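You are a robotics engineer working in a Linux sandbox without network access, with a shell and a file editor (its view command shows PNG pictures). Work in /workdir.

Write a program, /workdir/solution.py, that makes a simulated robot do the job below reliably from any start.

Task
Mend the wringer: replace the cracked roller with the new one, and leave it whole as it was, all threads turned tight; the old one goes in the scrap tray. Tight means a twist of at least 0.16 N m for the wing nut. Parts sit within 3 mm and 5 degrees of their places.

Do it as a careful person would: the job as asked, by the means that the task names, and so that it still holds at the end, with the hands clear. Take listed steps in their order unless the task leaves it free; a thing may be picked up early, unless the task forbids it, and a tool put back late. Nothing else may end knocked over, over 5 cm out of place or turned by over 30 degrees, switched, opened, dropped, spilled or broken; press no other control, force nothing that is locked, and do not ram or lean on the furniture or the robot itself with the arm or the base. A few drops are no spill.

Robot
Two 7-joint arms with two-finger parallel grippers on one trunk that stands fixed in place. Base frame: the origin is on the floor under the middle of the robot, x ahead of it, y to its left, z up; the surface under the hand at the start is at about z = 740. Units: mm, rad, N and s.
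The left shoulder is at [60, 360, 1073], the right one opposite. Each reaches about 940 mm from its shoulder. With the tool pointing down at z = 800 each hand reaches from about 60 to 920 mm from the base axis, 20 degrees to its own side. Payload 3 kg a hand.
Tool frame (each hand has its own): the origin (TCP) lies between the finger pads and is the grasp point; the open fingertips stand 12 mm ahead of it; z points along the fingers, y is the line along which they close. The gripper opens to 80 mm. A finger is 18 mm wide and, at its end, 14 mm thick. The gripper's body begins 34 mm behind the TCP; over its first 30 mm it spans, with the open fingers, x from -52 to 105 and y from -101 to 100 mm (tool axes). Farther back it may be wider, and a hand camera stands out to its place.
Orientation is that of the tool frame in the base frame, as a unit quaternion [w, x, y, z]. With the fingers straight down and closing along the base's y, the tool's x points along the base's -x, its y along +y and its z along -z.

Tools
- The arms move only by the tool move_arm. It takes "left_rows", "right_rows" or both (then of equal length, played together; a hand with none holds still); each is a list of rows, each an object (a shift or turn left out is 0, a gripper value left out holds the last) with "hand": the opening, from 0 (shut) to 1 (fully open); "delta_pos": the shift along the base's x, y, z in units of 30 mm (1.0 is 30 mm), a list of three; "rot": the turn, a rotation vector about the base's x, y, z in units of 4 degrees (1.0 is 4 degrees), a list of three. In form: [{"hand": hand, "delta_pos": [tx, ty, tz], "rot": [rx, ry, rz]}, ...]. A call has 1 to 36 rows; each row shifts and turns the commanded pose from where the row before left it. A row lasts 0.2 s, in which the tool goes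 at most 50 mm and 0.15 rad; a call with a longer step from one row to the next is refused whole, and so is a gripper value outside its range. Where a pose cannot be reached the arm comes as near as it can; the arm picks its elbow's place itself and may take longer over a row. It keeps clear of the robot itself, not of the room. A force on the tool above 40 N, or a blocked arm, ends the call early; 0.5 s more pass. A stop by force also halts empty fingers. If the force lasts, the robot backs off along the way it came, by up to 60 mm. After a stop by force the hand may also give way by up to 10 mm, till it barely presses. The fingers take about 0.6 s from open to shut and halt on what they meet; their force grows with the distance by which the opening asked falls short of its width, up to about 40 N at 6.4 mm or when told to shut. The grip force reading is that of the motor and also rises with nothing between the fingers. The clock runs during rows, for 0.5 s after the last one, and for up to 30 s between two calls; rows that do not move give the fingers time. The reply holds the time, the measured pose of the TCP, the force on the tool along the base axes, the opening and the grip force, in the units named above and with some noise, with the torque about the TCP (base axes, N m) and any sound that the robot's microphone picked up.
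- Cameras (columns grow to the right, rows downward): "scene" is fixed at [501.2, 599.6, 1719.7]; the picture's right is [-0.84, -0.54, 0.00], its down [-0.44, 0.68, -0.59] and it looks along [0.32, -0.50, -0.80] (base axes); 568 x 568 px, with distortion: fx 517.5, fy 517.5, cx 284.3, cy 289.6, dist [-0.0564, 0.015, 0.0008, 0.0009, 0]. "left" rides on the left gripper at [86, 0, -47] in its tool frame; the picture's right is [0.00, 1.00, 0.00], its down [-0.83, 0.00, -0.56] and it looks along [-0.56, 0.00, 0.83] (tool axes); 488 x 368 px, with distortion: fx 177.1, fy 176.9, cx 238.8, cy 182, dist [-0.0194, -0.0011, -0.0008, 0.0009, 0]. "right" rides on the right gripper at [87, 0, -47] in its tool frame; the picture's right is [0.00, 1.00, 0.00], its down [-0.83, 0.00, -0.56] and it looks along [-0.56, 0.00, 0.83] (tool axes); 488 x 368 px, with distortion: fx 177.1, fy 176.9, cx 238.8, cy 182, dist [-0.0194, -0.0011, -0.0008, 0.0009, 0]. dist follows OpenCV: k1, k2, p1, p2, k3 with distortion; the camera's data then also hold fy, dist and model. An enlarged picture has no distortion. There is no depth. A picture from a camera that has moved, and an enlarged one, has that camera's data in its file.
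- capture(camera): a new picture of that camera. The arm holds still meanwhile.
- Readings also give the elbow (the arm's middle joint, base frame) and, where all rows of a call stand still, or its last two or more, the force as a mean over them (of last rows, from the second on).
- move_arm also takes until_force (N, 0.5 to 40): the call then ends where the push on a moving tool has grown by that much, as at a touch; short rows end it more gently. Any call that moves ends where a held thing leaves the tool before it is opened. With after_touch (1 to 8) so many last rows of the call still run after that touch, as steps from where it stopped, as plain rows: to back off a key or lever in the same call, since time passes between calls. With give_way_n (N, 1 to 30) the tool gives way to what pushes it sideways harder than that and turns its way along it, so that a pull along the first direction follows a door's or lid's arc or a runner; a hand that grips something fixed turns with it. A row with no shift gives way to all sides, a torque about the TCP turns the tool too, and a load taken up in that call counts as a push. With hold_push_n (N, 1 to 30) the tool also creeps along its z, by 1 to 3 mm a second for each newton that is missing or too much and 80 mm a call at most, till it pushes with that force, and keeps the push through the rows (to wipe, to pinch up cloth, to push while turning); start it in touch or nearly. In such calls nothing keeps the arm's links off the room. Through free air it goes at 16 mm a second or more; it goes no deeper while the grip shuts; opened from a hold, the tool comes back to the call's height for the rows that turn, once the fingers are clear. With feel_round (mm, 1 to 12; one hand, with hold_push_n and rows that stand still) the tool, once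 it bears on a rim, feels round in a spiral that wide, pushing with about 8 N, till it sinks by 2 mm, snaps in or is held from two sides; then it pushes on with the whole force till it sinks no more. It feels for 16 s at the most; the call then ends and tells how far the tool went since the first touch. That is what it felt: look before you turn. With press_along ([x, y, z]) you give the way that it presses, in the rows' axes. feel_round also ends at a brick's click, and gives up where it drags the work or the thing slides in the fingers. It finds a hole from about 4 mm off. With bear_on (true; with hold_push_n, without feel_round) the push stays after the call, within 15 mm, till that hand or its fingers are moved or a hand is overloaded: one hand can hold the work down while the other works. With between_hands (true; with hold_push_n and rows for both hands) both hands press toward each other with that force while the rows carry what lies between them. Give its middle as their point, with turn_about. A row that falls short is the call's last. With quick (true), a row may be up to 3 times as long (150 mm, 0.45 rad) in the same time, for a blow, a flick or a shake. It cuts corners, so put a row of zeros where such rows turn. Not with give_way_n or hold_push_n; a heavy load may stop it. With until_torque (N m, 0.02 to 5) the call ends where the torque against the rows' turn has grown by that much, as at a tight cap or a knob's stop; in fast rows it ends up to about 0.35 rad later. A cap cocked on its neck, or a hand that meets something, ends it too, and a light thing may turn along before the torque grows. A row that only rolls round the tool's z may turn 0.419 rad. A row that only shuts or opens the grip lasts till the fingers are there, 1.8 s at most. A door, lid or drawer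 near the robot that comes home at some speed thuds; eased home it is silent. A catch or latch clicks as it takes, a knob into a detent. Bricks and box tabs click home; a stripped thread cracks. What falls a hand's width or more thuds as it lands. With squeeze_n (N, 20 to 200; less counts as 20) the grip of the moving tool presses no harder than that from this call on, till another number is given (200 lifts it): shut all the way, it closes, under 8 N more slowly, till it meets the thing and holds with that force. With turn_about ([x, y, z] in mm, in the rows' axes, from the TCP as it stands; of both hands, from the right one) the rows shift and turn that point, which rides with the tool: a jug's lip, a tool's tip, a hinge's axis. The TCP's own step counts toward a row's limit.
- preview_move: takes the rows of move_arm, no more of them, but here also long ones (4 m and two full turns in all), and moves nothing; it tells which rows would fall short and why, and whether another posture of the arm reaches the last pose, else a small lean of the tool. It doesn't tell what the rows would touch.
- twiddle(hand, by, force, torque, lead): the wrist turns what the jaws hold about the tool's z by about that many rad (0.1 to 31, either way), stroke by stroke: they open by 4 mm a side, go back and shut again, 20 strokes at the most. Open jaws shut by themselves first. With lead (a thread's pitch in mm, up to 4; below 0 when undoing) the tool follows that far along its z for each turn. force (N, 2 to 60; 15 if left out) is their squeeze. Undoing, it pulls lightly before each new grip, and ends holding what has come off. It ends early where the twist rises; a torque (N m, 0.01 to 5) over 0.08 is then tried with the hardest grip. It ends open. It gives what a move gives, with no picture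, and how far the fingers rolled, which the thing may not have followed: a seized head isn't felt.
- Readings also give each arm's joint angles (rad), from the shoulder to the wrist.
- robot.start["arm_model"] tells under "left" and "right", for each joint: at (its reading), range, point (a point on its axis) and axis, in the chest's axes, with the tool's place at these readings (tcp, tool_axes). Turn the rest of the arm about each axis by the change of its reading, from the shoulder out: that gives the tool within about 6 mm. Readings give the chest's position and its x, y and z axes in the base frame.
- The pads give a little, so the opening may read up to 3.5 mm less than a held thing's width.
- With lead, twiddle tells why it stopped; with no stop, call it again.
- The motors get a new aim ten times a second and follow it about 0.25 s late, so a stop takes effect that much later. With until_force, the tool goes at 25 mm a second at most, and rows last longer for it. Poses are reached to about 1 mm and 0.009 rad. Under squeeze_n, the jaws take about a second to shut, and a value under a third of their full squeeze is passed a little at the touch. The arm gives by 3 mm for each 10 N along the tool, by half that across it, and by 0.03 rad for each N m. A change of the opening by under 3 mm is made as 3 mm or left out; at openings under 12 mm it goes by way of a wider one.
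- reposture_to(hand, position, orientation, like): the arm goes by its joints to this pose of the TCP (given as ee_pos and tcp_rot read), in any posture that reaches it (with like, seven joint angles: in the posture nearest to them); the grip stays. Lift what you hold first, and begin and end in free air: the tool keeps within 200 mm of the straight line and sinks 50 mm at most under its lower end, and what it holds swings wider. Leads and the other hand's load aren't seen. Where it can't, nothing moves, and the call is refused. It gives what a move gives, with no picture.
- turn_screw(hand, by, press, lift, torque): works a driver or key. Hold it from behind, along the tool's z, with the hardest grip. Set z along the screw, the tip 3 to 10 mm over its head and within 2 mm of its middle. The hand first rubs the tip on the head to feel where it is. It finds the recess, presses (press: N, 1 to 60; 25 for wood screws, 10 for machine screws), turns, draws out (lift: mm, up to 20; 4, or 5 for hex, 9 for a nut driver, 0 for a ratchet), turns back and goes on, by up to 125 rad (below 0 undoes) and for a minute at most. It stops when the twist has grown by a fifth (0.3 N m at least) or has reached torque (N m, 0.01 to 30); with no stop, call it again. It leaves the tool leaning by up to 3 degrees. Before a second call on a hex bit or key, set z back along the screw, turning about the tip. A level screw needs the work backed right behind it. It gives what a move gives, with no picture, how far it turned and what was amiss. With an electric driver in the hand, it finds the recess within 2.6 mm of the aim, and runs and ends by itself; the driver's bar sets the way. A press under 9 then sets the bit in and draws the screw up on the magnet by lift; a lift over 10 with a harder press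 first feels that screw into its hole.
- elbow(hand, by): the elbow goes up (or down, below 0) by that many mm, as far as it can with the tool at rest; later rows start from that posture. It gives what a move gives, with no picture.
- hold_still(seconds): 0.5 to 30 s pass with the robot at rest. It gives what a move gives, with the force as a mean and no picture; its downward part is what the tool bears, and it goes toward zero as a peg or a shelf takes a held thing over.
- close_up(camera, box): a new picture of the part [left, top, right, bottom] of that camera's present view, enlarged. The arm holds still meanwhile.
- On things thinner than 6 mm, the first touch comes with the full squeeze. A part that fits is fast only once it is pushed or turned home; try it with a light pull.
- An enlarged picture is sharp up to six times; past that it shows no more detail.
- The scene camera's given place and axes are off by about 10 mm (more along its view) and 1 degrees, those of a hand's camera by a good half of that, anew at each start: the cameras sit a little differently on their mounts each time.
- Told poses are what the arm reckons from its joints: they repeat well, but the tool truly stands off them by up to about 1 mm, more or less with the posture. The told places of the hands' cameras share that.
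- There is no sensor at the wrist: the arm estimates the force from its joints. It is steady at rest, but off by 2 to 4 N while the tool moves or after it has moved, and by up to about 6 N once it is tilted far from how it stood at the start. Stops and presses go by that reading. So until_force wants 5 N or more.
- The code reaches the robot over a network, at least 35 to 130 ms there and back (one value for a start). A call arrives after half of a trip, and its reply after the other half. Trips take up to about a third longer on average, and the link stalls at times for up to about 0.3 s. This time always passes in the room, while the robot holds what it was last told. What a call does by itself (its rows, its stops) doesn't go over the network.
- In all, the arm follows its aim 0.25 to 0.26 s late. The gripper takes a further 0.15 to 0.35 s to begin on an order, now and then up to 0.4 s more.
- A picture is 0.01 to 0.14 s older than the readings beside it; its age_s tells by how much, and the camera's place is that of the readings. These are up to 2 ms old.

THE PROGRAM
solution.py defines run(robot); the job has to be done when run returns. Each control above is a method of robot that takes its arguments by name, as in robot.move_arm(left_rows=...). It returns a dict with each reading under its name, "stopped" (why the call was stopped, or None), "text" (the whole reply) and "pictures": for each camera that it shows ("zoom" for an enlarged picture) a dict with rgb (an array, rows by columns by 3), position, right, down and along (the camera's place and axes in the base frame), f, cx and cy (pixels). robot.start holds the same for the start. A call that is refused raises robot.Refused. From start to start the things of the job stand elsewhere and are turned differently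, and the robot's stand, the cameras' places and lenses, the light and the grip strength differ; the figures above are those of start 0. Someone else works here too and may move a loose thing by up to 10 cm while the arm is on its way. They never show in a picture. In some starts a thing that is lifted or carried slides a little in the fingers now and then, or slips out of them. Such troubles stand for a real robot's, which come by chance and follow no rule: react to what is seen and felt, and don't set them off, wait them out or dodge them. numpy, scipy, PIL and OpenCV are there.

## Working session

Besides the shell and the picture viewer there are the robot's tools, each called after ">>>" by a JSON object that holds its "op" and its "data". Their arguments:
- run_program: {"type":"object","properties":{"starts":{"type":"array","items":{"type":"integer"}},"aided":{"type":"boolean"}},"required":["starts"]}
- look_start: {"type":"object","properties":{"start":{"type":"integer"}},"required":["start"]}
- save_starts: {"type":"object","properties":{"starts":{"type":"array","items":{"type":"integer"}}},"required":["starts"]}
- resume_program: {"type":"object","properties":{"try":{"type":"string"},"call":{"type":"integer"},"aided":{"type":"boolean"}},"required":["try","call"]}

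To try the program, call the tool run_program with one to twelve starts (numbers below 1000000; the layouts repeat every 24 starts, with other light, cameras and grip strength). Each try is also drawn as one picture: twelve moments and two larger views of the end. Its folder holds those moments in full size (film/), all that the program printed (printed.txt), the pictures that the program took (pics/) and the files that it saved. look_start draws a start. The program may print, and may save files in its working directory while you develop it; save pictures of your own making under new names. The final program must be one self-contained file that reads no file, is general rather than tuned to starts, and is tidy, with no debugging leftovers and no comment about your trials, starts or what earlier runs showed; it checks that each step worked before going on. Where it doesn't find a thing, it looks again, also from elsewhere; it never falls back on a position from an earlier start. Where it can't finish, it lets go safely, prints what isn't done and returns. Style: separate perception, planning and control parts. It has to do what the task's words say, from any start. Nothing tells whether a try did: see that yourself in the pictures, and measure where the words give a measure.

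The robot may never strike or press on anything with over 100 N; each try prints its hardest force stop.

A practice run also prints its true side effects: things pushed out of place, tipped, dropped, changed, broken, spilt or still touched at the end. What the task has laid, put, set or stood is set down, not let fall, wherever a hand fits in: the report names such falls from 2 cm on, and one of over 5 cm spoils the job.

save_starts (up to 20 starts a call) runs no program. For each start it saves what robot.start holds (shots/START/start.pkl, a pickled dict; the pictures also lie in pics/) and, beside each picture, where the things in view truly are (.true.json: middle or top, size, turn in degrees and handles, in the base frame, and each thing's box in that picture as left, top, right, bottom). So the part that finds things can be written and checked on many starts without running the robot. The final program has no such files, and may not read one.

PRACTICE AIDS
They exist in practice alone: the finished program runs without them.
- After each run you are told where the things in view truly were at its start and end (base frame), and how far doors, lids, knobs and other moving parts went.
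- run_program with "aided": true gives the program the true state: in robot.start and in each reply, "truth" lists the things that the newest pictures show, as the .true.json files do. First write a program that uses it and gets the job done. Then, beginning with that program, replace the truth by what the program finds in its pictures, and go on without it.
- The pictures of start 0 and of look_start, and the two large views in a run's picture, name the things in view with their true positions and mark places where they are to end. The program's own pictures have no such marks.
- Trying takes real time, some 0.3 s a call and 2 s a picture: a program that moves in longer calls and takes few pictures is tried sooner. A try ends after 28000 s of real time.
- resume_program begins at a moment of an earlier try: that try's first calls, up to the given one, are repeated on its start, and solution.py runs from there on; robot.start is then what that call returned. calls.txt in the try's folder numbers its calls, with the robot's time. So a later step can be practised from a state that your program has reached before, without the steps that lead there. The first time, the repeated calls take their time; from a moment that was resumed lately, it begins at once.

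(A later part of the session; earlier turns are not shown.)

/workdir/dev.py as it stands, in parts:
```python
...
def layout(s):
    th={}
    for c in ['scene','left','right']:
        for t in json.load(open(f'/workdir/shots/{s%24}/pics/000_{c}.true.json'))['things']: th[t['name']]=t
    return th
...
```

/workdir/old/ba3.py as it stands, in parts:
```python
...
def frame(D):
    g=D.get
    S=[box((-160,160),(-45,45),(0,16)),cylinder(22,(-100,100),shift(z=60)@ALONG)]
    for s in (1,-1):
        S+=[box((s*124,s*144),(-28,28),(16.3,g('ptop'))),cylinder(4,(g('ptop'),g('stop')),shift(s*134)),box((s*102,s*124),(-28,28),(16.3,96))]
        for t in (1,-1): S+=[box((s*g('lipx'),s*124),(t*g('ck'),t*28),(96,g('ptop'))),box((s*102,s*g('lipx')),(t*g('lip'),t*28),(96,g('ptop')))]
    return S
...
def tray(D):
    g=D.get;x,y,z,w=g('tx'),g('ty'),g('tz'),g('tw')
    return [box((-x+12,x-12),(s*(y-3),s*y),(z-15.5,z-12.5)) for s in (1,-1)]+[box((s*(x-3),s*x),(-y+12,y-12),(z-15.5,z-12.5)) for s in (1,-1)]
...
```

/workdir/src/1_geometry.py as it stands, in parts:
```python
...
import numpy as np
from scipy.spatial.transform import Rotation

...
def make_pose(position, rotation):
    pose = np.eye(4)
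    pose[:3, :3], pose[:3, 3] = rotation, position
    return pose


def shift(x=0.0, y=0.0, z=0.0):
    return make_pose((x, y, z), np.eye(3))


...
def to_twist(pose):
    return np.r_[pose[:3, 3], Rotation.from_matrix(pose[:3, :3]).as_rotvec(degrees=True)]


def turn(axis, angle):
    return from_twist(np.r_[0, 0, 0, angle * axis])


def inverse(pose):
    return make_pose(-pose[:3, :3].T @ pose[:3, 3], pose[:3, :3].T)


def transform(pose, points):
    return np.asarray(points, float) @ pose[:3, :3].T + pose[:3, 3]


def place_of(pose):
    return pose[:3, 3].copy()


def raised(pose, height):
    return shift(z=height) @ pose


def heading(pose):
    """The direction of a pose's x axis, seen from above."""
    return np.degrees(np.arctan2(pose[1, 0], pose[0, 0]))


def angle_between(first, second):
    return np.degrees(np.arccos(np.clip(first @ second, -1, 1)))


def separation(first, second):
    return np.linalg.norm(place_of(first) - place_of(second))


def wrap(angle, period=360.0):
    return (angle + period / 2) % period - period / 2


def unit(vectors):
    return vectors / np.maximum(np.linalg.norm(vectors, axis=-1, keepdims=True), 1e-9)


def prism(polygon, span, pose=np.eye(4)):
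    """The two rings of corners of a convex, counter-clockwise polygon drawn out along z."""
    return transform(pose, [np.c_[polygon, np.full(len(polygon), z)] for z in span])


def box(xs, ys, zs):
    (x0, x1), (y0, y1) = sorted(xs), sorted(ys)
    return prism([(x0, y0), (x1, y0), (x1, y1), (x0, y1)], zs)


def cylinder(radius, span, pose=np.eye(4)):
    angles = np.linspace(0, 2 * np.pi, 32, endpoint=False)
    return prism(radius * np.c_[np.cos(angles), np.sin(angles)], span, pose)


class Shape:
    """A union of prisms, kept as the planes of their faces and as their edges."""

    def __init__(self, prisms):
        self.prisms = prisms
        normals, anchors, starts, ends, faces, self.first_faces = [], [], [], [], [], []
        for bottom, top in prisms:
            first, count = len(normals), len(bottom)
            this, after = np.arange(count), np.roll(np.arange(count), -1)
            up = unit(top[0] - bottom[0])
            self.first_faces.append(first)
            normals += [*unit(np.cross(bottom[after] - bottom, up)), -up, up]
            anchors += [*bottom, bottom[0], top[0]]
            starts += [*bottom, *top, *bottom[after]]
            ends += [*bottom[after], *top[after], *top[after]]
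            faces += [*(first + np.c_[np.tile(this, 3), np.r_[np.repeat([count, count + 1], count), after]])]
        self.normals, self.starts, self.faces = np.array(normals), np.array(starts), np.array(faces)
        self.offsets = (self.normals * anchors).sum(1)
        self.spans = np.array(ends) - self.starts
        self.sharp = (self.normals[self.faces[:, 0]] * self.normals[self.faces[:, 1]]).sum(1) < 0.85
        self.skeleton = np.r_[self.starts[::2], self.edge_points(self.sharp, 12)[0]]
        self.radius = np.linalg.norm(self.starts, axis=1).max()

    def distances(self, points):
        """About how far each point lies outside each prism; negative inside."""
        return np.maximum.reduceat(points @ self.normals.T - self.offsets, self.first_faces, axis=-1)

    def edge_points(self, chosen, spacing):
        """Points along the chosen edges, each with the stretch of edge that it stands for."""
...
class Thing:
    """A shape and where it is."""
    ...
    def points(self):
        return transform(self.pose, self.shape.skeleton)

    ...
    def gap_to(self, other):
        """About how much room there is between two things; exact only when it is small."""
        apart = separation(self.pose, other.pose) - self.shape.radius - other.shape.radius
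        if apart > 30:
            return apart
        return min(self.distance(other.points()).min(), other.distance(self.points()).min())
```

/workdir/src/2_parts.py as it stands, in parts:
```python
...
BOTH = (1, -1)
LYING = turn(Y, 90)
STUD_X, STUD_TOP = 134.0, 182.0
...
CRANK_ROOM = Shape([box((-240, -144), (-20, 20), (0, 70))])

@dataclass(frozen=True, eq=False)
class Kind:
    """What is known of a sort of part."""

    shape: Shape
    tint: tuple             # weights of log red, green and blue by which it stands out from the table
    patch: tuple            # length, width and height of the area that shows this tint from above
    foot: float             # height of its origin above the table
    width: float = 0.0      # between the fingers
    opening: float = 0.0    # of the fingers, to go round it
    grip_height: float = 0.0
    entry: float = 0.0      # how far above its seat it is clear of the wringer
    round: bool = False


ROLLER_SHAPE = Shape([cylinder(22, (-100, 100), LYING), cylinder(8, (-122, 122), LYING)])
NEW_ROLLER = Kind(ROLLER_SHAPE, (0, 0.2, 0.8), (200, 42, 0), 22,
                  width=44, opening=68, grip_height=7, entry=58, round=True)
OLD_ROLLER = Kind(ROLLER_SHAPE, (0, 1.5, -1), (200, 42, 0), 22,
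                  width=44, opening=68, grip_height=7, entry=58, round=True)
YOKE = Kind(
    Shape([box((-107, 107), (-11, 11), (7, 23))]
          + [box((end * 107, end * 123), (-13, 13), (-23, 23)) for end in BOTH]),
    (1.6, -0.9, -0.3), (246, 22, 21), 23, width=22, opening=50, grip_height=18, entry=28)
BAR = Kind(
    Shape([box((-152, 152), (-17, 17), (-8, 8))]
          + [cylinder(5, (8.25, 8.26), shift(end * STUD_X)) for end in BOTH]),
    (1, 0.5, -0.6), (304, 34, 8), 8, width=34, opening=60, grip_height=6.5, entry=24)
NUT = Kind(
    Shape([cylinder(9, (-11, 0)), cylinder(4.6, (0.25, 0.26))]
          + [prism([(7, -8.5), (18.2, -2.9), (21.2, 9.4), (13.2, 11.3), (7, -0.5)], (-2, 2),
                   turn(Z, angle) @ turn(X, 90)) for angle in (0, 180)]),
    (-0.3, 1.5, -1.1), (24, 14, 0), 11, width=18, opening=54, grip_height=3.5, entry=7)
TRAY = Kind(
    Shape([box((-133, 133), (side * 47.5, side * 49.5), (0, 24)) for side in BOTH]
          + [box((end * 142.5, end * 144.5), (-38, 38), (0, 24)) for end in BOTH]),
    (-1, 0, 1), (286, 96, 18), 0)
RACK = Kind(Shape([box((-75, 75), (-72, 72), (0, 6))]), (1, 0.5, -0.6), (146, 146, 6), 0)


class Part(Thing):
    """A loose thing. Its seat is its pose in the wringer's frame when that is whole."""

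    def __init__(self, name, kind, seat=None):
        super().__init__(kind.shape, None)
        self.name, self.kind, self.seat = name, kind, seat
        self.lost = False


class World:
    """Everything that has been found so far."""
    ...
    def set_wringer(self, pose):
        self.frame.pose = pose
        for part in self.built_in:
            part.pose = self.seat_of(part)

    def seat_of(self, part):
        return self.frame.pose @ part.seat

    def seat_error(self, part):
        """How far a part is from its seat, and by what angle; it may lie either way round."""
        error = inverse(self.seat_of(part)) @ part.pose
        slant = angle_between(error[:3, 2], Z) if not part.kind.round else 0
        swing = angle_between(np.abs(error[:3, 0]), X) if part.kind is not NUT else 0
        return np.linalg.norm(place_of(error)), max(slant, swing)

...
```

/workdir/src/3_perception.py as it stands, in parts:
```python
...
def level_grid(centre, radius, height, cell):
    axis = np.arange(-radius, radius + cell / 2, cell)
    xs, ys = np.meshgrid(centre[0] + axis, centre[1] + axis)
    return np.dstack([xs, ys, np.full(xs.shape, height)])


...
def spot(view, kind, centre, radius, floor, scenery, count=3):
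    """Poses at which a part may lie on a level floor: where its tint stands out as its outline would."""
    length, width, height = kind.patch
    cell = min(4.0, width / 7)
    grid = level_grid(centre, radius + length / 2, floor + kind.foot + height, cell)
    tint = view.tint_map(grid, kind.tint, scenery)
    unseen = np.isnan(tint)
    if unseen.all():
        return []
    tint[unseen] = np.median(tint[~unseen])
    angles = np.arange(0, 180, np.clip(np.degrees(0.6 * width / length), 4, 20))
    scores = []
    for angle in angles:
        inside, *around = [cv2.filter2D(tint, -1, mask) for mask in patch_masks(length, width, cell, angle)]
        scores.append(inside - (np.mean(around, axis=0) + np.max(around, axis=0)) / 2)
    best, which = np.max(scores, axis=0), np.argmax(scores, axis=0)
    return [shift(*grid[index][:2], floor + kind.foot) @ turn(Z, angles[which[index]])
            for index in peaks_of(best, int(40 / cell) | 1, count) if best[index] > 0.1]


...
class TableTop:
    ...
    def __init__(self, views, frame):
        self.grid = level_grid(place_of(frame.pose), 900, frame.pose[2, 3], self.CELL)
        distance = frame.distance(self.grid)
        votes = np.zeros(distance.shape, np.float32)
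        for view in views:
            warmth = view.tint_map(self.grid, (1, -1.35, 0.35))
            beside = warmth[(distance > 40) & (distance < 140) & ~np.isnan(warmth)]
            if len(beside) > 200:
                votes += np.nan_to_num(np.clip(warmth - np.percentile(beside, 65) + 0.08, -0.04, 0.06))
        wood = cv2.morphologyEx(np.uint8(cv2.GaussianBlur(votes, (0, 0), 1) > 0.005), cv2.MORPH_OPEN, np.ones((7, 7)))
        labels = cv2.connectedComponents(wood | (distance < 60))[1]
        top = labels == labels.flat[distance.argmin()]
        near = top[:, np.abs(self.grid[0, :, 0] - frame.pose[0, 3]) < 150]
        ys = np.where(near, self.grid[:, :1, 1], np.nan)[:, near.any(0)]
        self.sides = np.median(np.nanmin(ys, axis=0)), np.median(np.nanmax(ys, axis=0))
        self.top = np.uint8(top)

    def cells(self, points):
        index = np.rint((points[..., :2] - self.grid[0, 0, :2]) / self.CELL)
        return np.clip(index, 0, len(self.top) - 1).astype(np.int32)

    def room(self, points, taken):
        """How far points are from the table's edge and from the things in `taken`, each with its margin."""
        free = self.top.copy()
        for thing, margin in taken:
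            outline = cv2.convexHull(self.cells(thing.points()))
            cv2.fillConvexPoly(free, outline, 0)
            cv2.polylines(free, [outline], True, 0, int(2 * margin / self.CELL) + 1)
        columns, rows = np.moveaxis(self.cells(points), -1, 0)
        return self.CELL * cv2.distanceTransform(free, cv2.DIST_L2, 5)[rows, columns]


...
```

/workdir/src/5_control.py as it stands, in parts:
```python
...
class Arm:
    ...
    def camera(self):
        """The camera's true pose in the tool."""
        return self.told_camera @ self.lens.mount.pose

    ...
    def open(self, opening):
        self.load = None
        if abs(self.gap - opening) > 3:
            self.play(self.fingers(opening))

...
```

```bash
cd /workdir; mkdir -p old/v1; cp src/*.py old/v1/; python3 - <<'E'
import re
def sub(f,a,b):
    s=open(f).read(); assert s.count(a)==1,(f,a,s.count(a)); open(f,'w').write(s.replace(a,b))
g='src/1_geometry.py'
sub(g,'''def heading(pose):''','''def backed(tool, distance):
    return tool @ shift(z=-distance)


def heading(pose):''')
sub(g,'''def separation(''','''def slant(pose):
    return angle_between(pose[:3, 2], Z)


def separation(''')
sub(g,'def __init__(self, prisms):','def __init__(self, prisms, grain=12):')
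sub(g,'self.edge_points(self.sharp, 12)[0]]','self.edge_points(self.sharp, grain)[0]]')
sub(g,'''    def distances(self, points):''','''    def bottom(self, pose):
        return transform(pose, self.starts)[:, 2].min()

    def resting(self, roll):
        """The pose in which the shape, rolled about its x axis, touches the plane z = 0."""
        return raised(turn(X, roll), -self.bottom(turn(X, roll)))

    def distances(self, points):''')
s=open('src/2_parts.py').read()
a=s.index('@dataclass(frozen=True, eq=False)'); b=s.index('class Part(Thing)')
s=s[:a]+'''@dataclass(frozen=True, eq=False)
class Kind:
    """What is known of a sort of part."""

    shape: Shape
    tint: tuple                 # weights of log red, green and blue by which it stands out from the table
    patch: tuple                # length, width and height of the area that shows this tint from above
    rests: tuple = (0,)         # the rolls about its x axis at which it can lie on the table
    width: float = 0.0          # between the fingers
    grip_heights: tuple = ()    # of the grasp point above its origin, the best first
    pinches: tuple = ()         # points at which fingers closing along its x axis can take it when toppled
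    pinch_width: float = 0.0
    entry: float = 0.0          # how far above its seat it is clear of the wringer
    round: bool = False


ROLLER_SHAPE = Shape([cylinder(22, (-100, 100), LYING), cylinder(8, (-122, 122), LYING)])
NEW_ROLLER, OLD_ROLLER = (
    Kind(ROLLER_SHAPE, tint, (200, 42, 22), width=44, grip_heights=(1, 4, 7), entry=58, round=True)
    for tint in ((0, 0.2, 0.8), (0, 1.5, -1)))
YOKE = Kind(
    Shape([box((-107, 107), (-11, 11), (7, 23))]
          + [box((end * 107, end * 123), (-13, 13), (-23, 23)) for end in BOTH]),
    (1.6, -0.9, -0.3), (246, 22, 35), rests=(0, 90, 180), width=22, grip_heights=(14,),
    pinches=tuple((end * 115, y, z) for end in BOTH for y in (-8, 0, 8) for z in (-8, -13, -18)), pinch_width=16,
    entry=28)
BAR = Kind(
    Shape([box((-152, 152), (-17, 17), (-8, 8))]
          + [cylinder(5, (8.25, 8.26), shift(end * STUD_X)) for end in BOTH]),
    (1, 0.5, -0.6), (304, 34, 16), width=34, grip_heights=(5,), entry=24)
NUT = Kind(
    Shape([cylinder(9, (-11, 0)), cylinder(4.6, (0.25, 0.26))]
          + [prism([(7, -8.5), (18.2, -2.9), (21.2, 9.4), (13.2, 11.3), (7, -0.5)], (-2, 2),
                   turn(Z, angle) @ turn(X, 90)) for angle in (0, 180)]),
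    (-0.3, 1.5, -1.1), (24, 14, 11), rests=(0, 90, 122), width=18, grip_heights=(1.8,),
    pinches=((0, 0, 9),), pinch_width=42, entry=7)
TRAY = Kind(
    Shape([box((-133, 133), (side * 47.5, side * 49.5), (0, 24)) for side in BOTH]
          + [box((end * 142.5, end * 144.5), (-38, 38), (0, 24)) for end in BOTH]),
    (-1, 0, 1), (286, 96, 18))
RACK = Kind(Shape([box((-75, 75), (-72, 72), (0, 8))]), (1, 0.5, -0.6), (146, 146, 8))


'''+s[b:]
a=s.index('    def seat_error')
s=s[:a]+'''    def destinations(self, part):
        """The poses that will do for a part at the end, the best first."""
        if part is self.old_roller:
            return [self.tray.pose @ shift(x, 0, 26) for x in (0, 10, -10)]
        return [self.seat_of(part) @ turn(Z, angle) for angle in ((0, 60, 120) if part.kind is NUT else (0,))]

    def is_seated(self, part):
        error = inverse(self.seat_of(part)) @ part.pose
        askew = angle_between(np.abs(error[:3, 0]), X) > 2.5 or (slant(error) > 4.5 and not part.kind.round)
        return np.linalg.norm(place_of(error)) < 2.8 and not askew

    def on_stud(self, nut):
        x, y, z = place_of(nut.pose) - place_of(self.seat_of(nut))
        return np.hypot(x, y) < 4 and -3 < z < NUT.entry + 3 and slant(nut.pose) < 10

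    def is_aside(self, part):
        """Whether a part lies clear of the wringer and of the tray."""
        return min(part.gap_to(self.frame), part.gap_to(self.tray)) > 2 and not self.in_tray(part)

    def in_tray(self, part):
        return bool((np.abs(transform(inverse(self.tray.pose), part.points())) < (146, 51, 54)).all())
'''
open('src/2_parts.py','w').write(s)
p='src/3_perception.py'
sub(p,'''"""Poses at which a part may lie on a level floor: where its tint stands out as its outline would."""''','''"""Places and headings on a level floor at which a part's tint stands out as its outline would."""''')
sub(p,'floor + kind.foot + height','floor + height')
sub(p,'floor + kind.foot) @','floor) @')
sub(p,'''    def room(self, points, taken):
        """How far points are from the table's edge and from the things in `taken`, each with its margin."""
        free = self.top.copy()
        for thing, margin in taken:''','''    def room(self, taken):
        """Maps of the distance from the table's edge, and from the things in `taken` with their margins."""
        free = np.ones_like(self.top)
        for thing, margin in taken:''')
sub(p,'''        columns, rows = np.moveaxis(self.cells(points), -1, 0)
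        return self.CELL * cv2.distanceTransform(free, cv2.DIST_L2, 5)[rows, columns]
''','''        return [self.CELL * cv2.distanceTransform(area, cv2.DIST_L2, 5) for area in (self.top, free)]
''')
sub(p,'''        self.top = np.uint8(top)
''','''        self.top = np.uint8(binary_fill_holes(top))
''')
sub(g,'from scipy.spatial','from scipy.ndimage import binary_fill_holes\nfrom scipy.spatial')
E
cat > src/4_planning.py <<'E'


# ======================================================================================
# Planning
# ======================================================================================

DOWN = turn(Y, 180)
CAMERA_DIP = 56.0       # of a hand camera's view below the horizontal while the tool points down
LOOK_BACK = 70.0        # from a grasp to the pose that looks at it
STEEPEST = 52.0         # tilt of the tool
REGRASP_COST = 100.0


def finger_solids(opening):
    section = np.array([(0, 12), (0, -34), (34, -34), (30, -14), (16, 12)]) + (opening / 2, 0)
    return [prism(section, (-9, 9), turn(Z, 90 * side) @ turn(X, 90)) for side in BOTH]


@functools.cache
def hand_shape(opening):
    """The room that a hand takes up, with its camera and wrist."""
    return Shape(finger_solids(opening) + [box((-53, 106), (-102, 102), (-64, -33)),
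                                           box((-65, 120), (-105, 105), (-140, -64)),
                                           box((-70, 70), (-70, 70), (-270, -140))])


@functools.cache
def hand_front(opening):
    """What a hand hides from its own camera."""
    return Shape(finger_solids(opening) + [box((-52, 38), (-101, 101), (-64, -34))], grain=3)


def tool_yaw(tool):
    return np.degrees(np.arctan2(-tool[0, 1], tool[1, 1]))


def tool_tilt(tool):
    return 180 - slant(tool)


@dataclass(frozen=True, eq=False)
class Hold:
    """A way to grip a part."""

    cost: float
    pose: np.ndarray        # of the tool in the part's frame
    width: float

    @property
    def opening(self):
        return round(self.width + 22)


@functools.cache
def holds_of(kind):
    """The grips across an upright part, and the pinches that can turn a toppled one over."""
    offsets, leans = ((0,), (0,)) if kind is NUT else (range(-72, 73, 12), range(-18, 19, 6))
    across = [Hold(0.3 * abs(offset) + 0.006 * offset ** 2 + 1.5 * abs(lean) + 8 * rank,
                   turn(Z, flip) @ shift(offset, 0, height) @ turn(Y, lean) @ DOWN, kind.width)
              for offset, lean, flip, (rank, height)
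              in itertools.product(offsets, leans, (0, 180), enumerate(kind.grip_heights))]
    sways, asides = ((-18, -9, 0, 9, 18), (-3.5, 0, 3.5)) if kind is NUT else ((0,), (0,))
    pinches = [Hold(4 * back + 2 * abs(aside) + abs(sway),
                    shift(*point) @ turn(Z, sway) @ turn(X, angle) @ turn(Z, flip) @ DOWN @ shift(aside, 0, -back),
                    kind.pinch_width)
               for point, sway, angle, flip, aside, back
               in itertools.product(kind.pinches, sways, range(0, 360, 6), (90, -90), asides, (3, 5.5, 8, 10))]
    return across, pinches


def is_toppled(part):
    return not part.kind.round and slant(part.pose) > 45


def rolled(kind, pose):
    """Poses that mean the same for a round part, each with the cost of tilting the hand to it."""
    if not kind.round:
        return [(0, pose)]
    along = pose[:3, 0]
    upright = make_pose(place_of(pose), np.c_[along, unit(np.cross(Z, along)), unit(Z - along[2] * along)])
    return [(abs(tilt), upright @ turn(X, tilt)) for tilt in range(-36, 37, 6)]


def levelled(kind, grip, opening):
    """The most nearly upright pose in which a gripped part can be set on the plane z = 0, with its cost."""
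    options = []
    for roll in range(-180, 180, 4):
        pose = kind.shape.resting(roll)
        tool = pose @ inverse(grip)
        fingers, hand = hand_front(opening).bottom(tool), hand_shape(opening).bottom(tool)
        if tool_tilt(tool) < STEEPEST - 2 and fingers > -6 and hand >= min(fingers, 4):
            options.append((0.1 * tool_tilt(tool) + (0 if kind.round else 3 * abs(roll)), raised(pose, max(-hand, 0))))
    return min(options, key=lambda pair: pair[0], default=(np.inf, None))


def cheapest(options, extra_cost):
    """Of (cost, option) pairs, the one that is cheapest with its extra cost; None if none will do."""
    best = (np.inf, None)
    for cost, option in sorted(options, key=lambda pair: pair[0]):
        if cost >= best[0]:
            break
        cost += extra_cost(option)
        if cost < best[0]:
            best = (cost, option)
    return best


def rising(value, ease, limit, slope):
    """A cost that is nothing up to `ease`, then grows, steeply near `limit`, and is endless past that."""
    share = (value - ease) / (limit - ease)
    return np.inf if share > 1 else slope * max(share, 0) + 500 * max(share - 0.8, 0)


class Reach:
    """Where an arm can put its tool."""

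    WRIST_BACK, WRIST_OFFSET, LONGEST = 207.0, 88.0, 711.0
    MIDDLE_TWIST, TWIST_RANGE = -45.0, 162.0

    def __init__(self, shoulder):
        self.shoulder = shoulder
        self.side = np.sign(shoulder[1])
        self.home = shift(560, self.side * 400, 1090) @ turn(Y, 10) @ DOWN

    def bearing(self, tool):
        x, y, _ = place_of(tool) - self.shoulder
        return np.degrees(np.arctan2(y, x))

    def twist(self, tool):
        """About how far the last joint is from the middle of its range."""
        return wrap(self.side * (tool_yaw(tool) - self.bearing(tool)) - self.MIDDLE_TWIST)

    def twisted(self, tool, twist):
        """The pose turned about the vertical till it has that twist."""
        spin = turn(Z, self.side * (twist - self.twist(tool)))
        return make_pose(place_of(tool), (spin @ tool)[:3, :3])

    def stretch(self, tool):
        """The distance from the shoulder to the wrist."""
        span = place_of(tool) - self.WRIST_BACK * tool[:3, 2] - self.shoulder
        along = span @ tool[:3, 2]
        return np.hypot(along, np.linalg.norm(span - along * tool[:3, 2]) - self.WRIST_OFFSET)

    def strain(self, tool):
        stretch = self.stretch(tool)
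        if stretch < 380 or tool_tilt(tool) > STEEPEST:
            return np.inf
        return rising(stretch, 675, self.LONGEST, 18) + rising(abs(self.twist(tool)), 105, self.TWIST_RANGE, 18)

    def line(self, start, target, step, turn_step):
        """Poses along a straight move, which turns the way round that the wrist allows."""
        spin = self.side * (self.twist(target) - self.twist(start)) + self.bearing(target) - self.bearing(start)
        tilt = to_twist(turn(Z, -spin) @ target @ inverse(start))[3:]
        way = place_of(target) - place_of(start)
        count = int(max(np.linalg.norm(way) / step, (abs(spin) + np.linalg.norm(tilt)) / turn_step)) + 1
        return [make_pose(place_of(start) + share * way, (turn(Z, share * spin) @ turn(tilt, share) @ start)[:3, :3])
                for share in np.linspace(0, 1, count + 1)[1:]]

    def path(self, stops, step, turn_step):
        return [pose for leg in itertools.pairwise(stops) for pose in self.line(*leg, step, turn_step)]


class Planner:
    """Chooses grasps, places, viewpoints and routes for one arm."""

    def __init__(self, reach, world):
        self.reach, self.world = reach, world

    def serves(self, part):
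        """Whether this arm is the nearer one to the place where a part is to go."""
        return self.reach.side * self.world.destinations(part)[0][1, 3] > 0

    def visit_cost(self, tool, opening, lift, obstacles):
        """The cost of bringing the open hand to a pose along its axis, and of lifting it from there."""
        poses = [tool, backed(tool, 25), backed(tool, LOOK_BACK), raised(tool, lift / 2), raised(tool, lift)]
        shape = hand_shape(opening)
        if shape.bottom(tool) < self.world.table_height - 0.5:
            return np.inf
        cost = max(self.reach.strain(pose) for pose in poses)
        for pose in poses:
            if cost < np.inf:
                hand = Thing(shape, pose)
                room = min(hand.gap_to(thing) for thing in obstacles)
                cost += rising(-room, -8, 0.5, 10) * (1 if pose is tool else 0.2)
        return cost

    def arrival(self, part, grip):
        """The best pose in which a gripped part can be brought to where it is to go, with its cost."""
        kind, world = part.kind, self.world
        if kind is NUT and not self.serves(part):
            return np.inf, None
        options = [(cost + 5 * rank + (30 if flip and kind in (BAR, YOKE) else 0), pose @ turn(Z, flip))
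                   for rank, goal in enumerate(world.destinations(part))
                   for cost, pose in rolled(kind, goal) for flip in (0, 180)]
        obstacles = world.things(part, world.tray, *([world.bar] if kind is NUT else []))
        return cheapest(options, lambda pose: self.visit_cost(pose @ inverse(grip), kind.width + 10,
                                                              kind.entry + 20, obstacles))

    def grasp(self, part, to_deliver, avoid=()):
        """The cost of the best grasp, its hold, and the part's pose as the hold means it.

        With `to_deliver`, a hold that takes the part straight to where it is to go is preferred.
        """
        kind, toppled = part.kind, is_toppled(part)
        options = [(hold.cost + cost, (hold, pose)) for cost, pose in rolled(kind, part.pose)
                   for hold in holds_of(kind)[toppled] if tool_tilt(pose @ hold.pose) < STEEPEST]
        obstacles = self.world.things(part)

        @functools.cache
        def onward_cost(hold):
            grip = inverse(hold.pose)
            if Thing(hand_front(round(hold.width + 6)), hold.pose).gap_to(Thing(kind.shape, np.eye(4))) < 1:
                return np.inf
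            if Thing(hand_shape(hold.opening), hold.pose).gap_to(Thing(kind.shape, np.eye(4))) < 2:
                return np.inf
            cost = levelled(kind, grip, hold.opening)[0]
            return min(cost + REGRASP_COST, self.arrival(part, grip)[0]) if to_deliver and not toppled else cost

        def extra_cost(option):
            hold, pose = option
            tool = pose @ hold.pose
            cost = self.visit_cost(tool, hold.opening, kind.entry + 20, obstacles)
            cost += 20 * sum(separation(tool, other) < 20 for other in avoid)
            return cost + onward_cost(hold) if cost < np.inf else cost

        cost, option = cheapest(options, extra_cost)
        return cost, *(option or (None, None))

    def parking(self, part, grip, opening, successor, avoid=()):
        """A pose on the bare table, away from its edges and from other things, from which `successor` can go on."""
        world, kind = self.world, part.kind
        attitude, goal = levelled(kind, grip, opening)[1], world.destinations(part)[0]
        if attitude is None:
            return None
        taken = [(thing, 25 if thing in (world.new_roller, world.tray) else 0) for thing in world.things(part)]
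        taken += [(Thing(CRANK_ROOM, world.frame.pose), 0), *((Thing(part.shape, pose), 0) for pose in avoid)]
        to_edge, to_things = world.table.room(taken)
        spots = np.array([(x, y, world.table_height) for x in range(400, 900, 12)
                          for y in np.arange(world.table.sides[0] + 130, world.table.sides[1] - 130, 12)])
        half = kind.shape.starts[:, 0].max()
        options = []
        for angle in heading(goal) + np.arange(0, 360, 15):
            spine = transform(turn(Z, angle), np.outer(np.linspace(-half, half, 11), X))
            columns, rows = world.table.cells(spots[:, None] + spine).T
            edge, room = (distances[rows, columns].min(0) - kind.width / 2 for distances in (to_edge, to_things))
            costs = (1.5 * np.maximum(85 - edge, 0) + np.maximum(50 - room, 0)
                     + 0.1 * np.linalg.norm(spots - place_of(goal), axis=1) + 0.04 * abs(wrap(angle - heading(goal))))
            fit = (edge > 25) & (room > 14)
            options += [(cost, (place, angle)) for cost, place in zip(costs[fit], spots[fit])]
        obstacles = world.things(part)

        def extra_cost(option):
            place = shift(*option[0]) @ turn(Z, option[1])
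            tool = place @ attitude @ inverse(grip)
            cost = 2 * self.reach.strain(raised(tool, LOOK_BACK))
            if cost < np.inf:
                room = min(Thing(hand_shape(opening), tool).gap_to(thing) for thing in obstacles)
                cost += rising(-room, -26, -8, 20)
            if cost < np.inf:
                upright = place @ kind.shape.resting(0) @ shift(z=kind.grip_heights[0])
                cost += min(REGRASP_COST, *(successor.visit_cost(upright @ turn(Z, flip) @ DOWN, opening, 50, obstacles)
                                            for flip in (0, 180)))
            return cost

        option = cheapest(options, extra_cost)[1]
        return None if option is None else shift(*option[0]) @ turn(Z, option[1]) @ attitude

    def viewpoint(self, camera, target, wish, movers, obstacles, avoid=()):
        """The tool pose whose camera looks at a point most nearly as wished: (azimuth, dip, distance)."""
        options = []
        for change in itertools.product((0, 15, -15, 30, -30, 60, -60), (0, 10, -10, -20), (0, 40, 90, 160, 260)):
            azimuth, dip, distance = np.add(wish, change)
            rotation = turn(Z, azimuth) @ turn(Y, dip - CAMERA_DIP) @ DOWN @ make_pose((0, 0, 0), camera[:3, :3])
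            options.append((np.abs(change) @ (1, 1.5, 0.3),
                            shift(*target) @ rotation @ shift(z=-distance) @ inverse(camera)))
        sides = self.world.table.sides if self.world.table else (-np.inf, np.inf)

        def extra_cost(tool):
            if tool_tilt(tool) > 42 or not sides[0] + 120 < tool[1, 3] < sides[1] - 120:
                return np.inf
            cost = self.reach.strain(tool)
            if cost == np.inf or any(separation(tool, other) < 50 for other in avoid):
                return np.inf
            return cost if self.is_clear(tool, movers, obstacles, 28) else np.inf

        return cheapest(options, extra_cost)[1]

    def is_clear(self, tool, movers, obstacles, margin):
        """Whether `movers`, pairs of a shape and its pose in the tool, keep off the table and the obstacles."""
        things = [Thing(shape, tool @ held) for shape, held in movers]
        return all(thing.shape.bottom(thing.pose) > self.world.table_height + margin
                   and all(thing.gap_to(obstacle) > margin for obstacle in obstacles) for thing in things)

    def route(self, start, target, movers, obstacles):
        """The stops of the lowest clear way to a target; None if there is none."""
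        def lifted(pose, height):
            return raised(pose, max(height - pose[2, 3], 0))

        for detour, height in itertools.product(((), (self.reach.home,)), range(760, 1180, 20)):
            if height >= min(start[2, 3], target[2, 3]) - 20:
                stops = [lifted(start, height), *detour, lifted(target, height)]
                if all(self.reach.stretch(pose) < Reach.LONGEST + 4 and self.is_clear(pose, movers, obstacles, 14)
                       for pose in [stops[0], *self.reach.path(stops, 20, 10)]):
                    return [*stops, target]
        return None
E
cat > t2.py <<'E'
# offline planning check on all layouts
exec(open('/workdir/dev.py').read())
class T0(TableTop):
    def __init__(s,c):
        s.grid=level_grid(c,900,740,6); g=s.grid-[c[0],c[1],0]
        s.top=np.uint8((g[...,0]>-210)&(g[...,0]<300)&(abs(g[...,1])<670)); s.sides=(c[1]-670,c[1]+670)
def setup(s):
    L=layout(s); w=World(); c=L['pressure bar']['centre']; w.set_wringer(shift(c[0],c[1],740)@turn(Z,90)); w.table=T0(c)
    t=L['new roller']; w.new_roller.pose=shift(*t['centre'])@turn(Z,t['yaw']); t=L['scrap']; w.tray.pose=shift(*t['top'][:2],740)@turn(Z,t['yaw']); w.rack.pose=shift(c[0]+38,c[1]+318,740)
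    return w,{h:Planner(Reach(np.array([60,sg*360.,1073])),w) for h,sg in (('l',1),('r',-1))},c
def move(w,P,c,part,deliver):
    out=''
    for _ in range(4):
        pl={h:P[h].grasp(part,deliver) for h in P}; h=min(pl,key=lambda h:pl[h][0]+0.05*abs(part.pose[1,3]-P[h].reach.shoulder[1])); cost,hold,pose=pl[h]
        if hold is None: return out+'NONE '
        g=inverse(hold.pose); out+=f"{h}{cost:.0f}"+(f"[o{g[0,3]:.0f} t{tool_tilt(pose@hold.pose):.0f}]" if cost>25 else '')
        goal=P[h].arrival(part,g)[1] if deliver and not is_toppled(part) else None
        if goal is not None: part.pose=goal; return out+' '
        succ=next((p for p in P.values() if p.serves(part)),P[h]); p=P[h].parking(part,g,hold.opening,succ)
        if p is None: return out+'NOPARK '
        out+=f"({p[0,3]-c[0]:.0f},{p[1,3]-c[1]:.0f},{heading(p):.0f}"+(f" res{slant(p):.0f} t{tool_tilt(p@hold.pose):.0f})" if slant(p)>1 and not part.kind.round else ')')
        rest=0 if part.kind.round or slant(p)<(40 if part.kind is NUT else 19) else 90
        part.pose=shift(*p[:2,3],740)@turn(Z,heading(p))@part.shape.resting(rest)
        if not deliver: return out+' '
    return out+'LOOP '
if __name__=='__main__':
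  for s in map(int,sys.argv[1:]) if sys.argv[1:] else range(24):
    t0=time.time(); w,P,c=setup(s); out=f'{s} '
    for part in w.built_in[:4]: out+=move(w,P,c,part,False)
    out+='| '
    for part in (w.old_roller,w.new_roller,w.yoke,w.bar,*w.nuts): out+=move(w,P,c,part,True)
    print(out,'%.0fs'%(time.time()-t0),flush=True)
E
(python3 t2.py 0 1 2 3 4 5 6 7 8 9 10 11 > v/p0.txt 2>&1 &  python3 t2.py 12 13 14 15 16 17 18 19 20 21 22 23 > v/p1.txt 2>&1; wait); cat v/p0.txt v/p1.txt
```

```text
Traceback (most recent call last):
  File "/workdir/t2.py", line 29, in <module>
    for part in w.built_in[:4]: out+=move(w,P,c,part,False)
                                     ~~~~^^^^^^^^^^^^^^^^^^
  File "/workdir/t2.py", line 14, in move
    pl={h:P[h].grasp(part,deliver) for h in P}; h=min(pl,key=lambda h:pl[h][0]+0.05*abs(part.pose[1,3]-P[h].reach.shoulder[1])); cost,hold,pose=pl[h]
          ~~~~~~~~~~^^^^^^^^^^^^^^
  File "/workdir/src/4_planning.py", line 206, in grasp
    for hold in holds_of(kind)[toppled] if tool_tilt(pose @ hold.pose) < STEEPEST]
                ~~~~~~~~~~~~~~^^^^^^^^^
TypeError: tuple indices must be integers or slices, not numpy.bool
Traceback (most recent call last):
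  File "/workdir/t2.py", line 29, in <module>
    for part in w.built_in[:4]: out+=move(w,P,c,part,False)
                                     ~~~~^^^^^^^^^^^^^^^^^^
  File "/workdir/t2.py", line 14, in move
    pl={h:P[h].grasp(part,deliver) for h in P}; h=min(pl,key=lambda h:pl[h][0]+0.05*abs(part.pose[1,3]-P[h].reach.shoulder[1])); cost,hold,pose=pl[h]
          ~~~~~~~~~~^^^^^^^^^^^^^^
  File "/workdir/src/4_planning.py", line 206, in grasp
    for hold in holds_of(kind)[toppled] if tool_tilt(pose @ hold.pose) < STEEPEST]
                ~~~~~~~~~~~~~~^^^^^^^^^
TypeError: tuple indices must be integers or slices, not numpy.bool
```

```bash
cd /workdir; sed -i 's/holds_of(kind)\[toppled\]/holds_of(kind)[int(toppled)]/' src/4_planning.py; export OMP_NUM_THREADS=1 OPENBLAS_NUM_THREADS=1; (python3 t2.py 0 1 2 3 4 5 6 7 8 9 10 11 > v/p0.txt 2>&1 &  python3 t2.py 12 13 14 15 16 17 18 19 20 21 22 23 > v/p1.txt 2>&1; wait); cat v/p0.txt v/p1.txt
```

```text
0 l6(-106,456,105) r6(-94,-216,30) l26[o-11 t6](50,528,165) l23(-154,0,90) | r34[o12 t12] l18 l22 l26[o-11 t6] l0 r0  23s
1 l6(-92,444,90) r6(76,-444,90) l0(40,504,165) l0(64,420,180) | r4 l6 l0 l0 l0 r0  13s
2 l6(2,468,105) r12(14,-492,105) l11(-154,-24,90) l9(-82,432,90) | r28[o12 t24] l10 l9 l11 l0 r6  19s
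3 l6(-116,324,90) r6(-104,-228,75) l0(40,480,165) l0(-152,-48,90) | r68[o12 t6] l206[o-67 t22](-164,492,-90)l4 r0 l0 l0 r0  34s
4 l6(-106,216,135) r6(-106,-228,75) l26[o-11 t6](38,504,165) l23(-154,0,90) | r72[o24 t19] l41[o12 t0] l22 l26[o-11 t6] l0 r0  35s
5 l6(-104,216,120) r6(-104,-228,75) l0(40,480,165) l0(-80,312,105) | r13 l12 l0 l0 l0 r0  23s
6 l6(-106,420,105) r12(-58,-492,75) l11(38,480,165) l9(-154,0,90) | r35[o12 t24] l10 l9 l14 l0 r6  19s
7 l6(-116,384,90) r6(-104,-228,75) r0(40,-516,15) r0(-152,0,90) | r20 l19 r0 r0 l0 r0  13s
8 l6(-116,288,90) r6(52,-480,90) l0(40,480,165) l0(-80,228,90) | r4 l29[o12 t0] l0 l0 l0 r0  13s
9 l6(-104,444,90) r6(-104,-228,75) r0(40,-528,15) r0(-104,-396,90) | r19 l13 r0 r0 l0 r0  12s
10 l6(-118,0,180) r12(-94,-444,75) l11(-154,-192,90) l9(26,516,150) | r28[o12 t24] l16 l11 l11 l0 r6  25s
11 l6(28,468,105) r6(88,-228,135) l0(-152,0,90) l0(76,528,165) | r4 l10 l0 l0 l0 NONE  14s
12 l6(-106,216,120) r12(-106,-216,60) l11(26,492,-150) l9(-154,0,90) | r49[o12 t24] l37[o12 t6] l9 l13 l0 r6  29s
13 l6(16,468,75) r6(-92,-468,90) l0(-152,0,90) l0(52,528,180) | r23 l4 l2 l0 l0 r0  22s
14 l6(-116,384,90) r6(-116,-456,90) r0(52,-504,15) r0(-164,-36,90) | r4 l153[o-72 t0](52,480,165)l23 r0 r0 l0 r0  18s
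15 l6(76,468,75) r6(-104,-228,75) l0(-152,0,90) l0(112,204,-0) | r23 l4 l18 l0 l0 r0  24s
16 l6(-104,204,120) r6(-104,-216,60) r0(40,-504,15) r0(-152,0,90) | r4 l13 r0 r0 l0 r0  12s
17 l6(-116,384,90) r6(40,-456,90) r0(28,-540,15) r0(-152,0,90) | r4 l127[o-36 t0](28,480,-0)l23 r0 r0 l0 r0  23s
18 l6(16,468,105) r6(-116,-456,90) r0(52,-516,15) r0(-152,0,90) | r4 l13 r0 r0 l0 r0  12s
19 l12(-82,456,90) r6(-58,-480,90) r11(-154,0,90) r9(14,-540,15) | r10 l28[o12 t0] r10 r11 l6 r0  13s
20 l6(4,468,105) r6(-104,-444,90) r0(52,-504,15) r0(-152,12,90) | r4 l23 r0 r0 l0 r0  11s
21 l6(-116,312,90) r6(-104,-204,60) r0(40,-528,15) r0(4,-468,15) | r4 l187[o-68 t18](-152,36,-90)r4 r0 r0 l0 r51[o0 t0]  15s
22 l6(-116,408,90) r6(88,-228,135) r0(40,-528,-15) r0(-152,0,90) | r4 l16 r0 r0 l0 r6  11s
23 l6(-116,432,90) r6(-104,-216,30) r0(40,-528,-15) r0(-152,0,90) | r4 l13 r0 r0 l0 r0  11s
```

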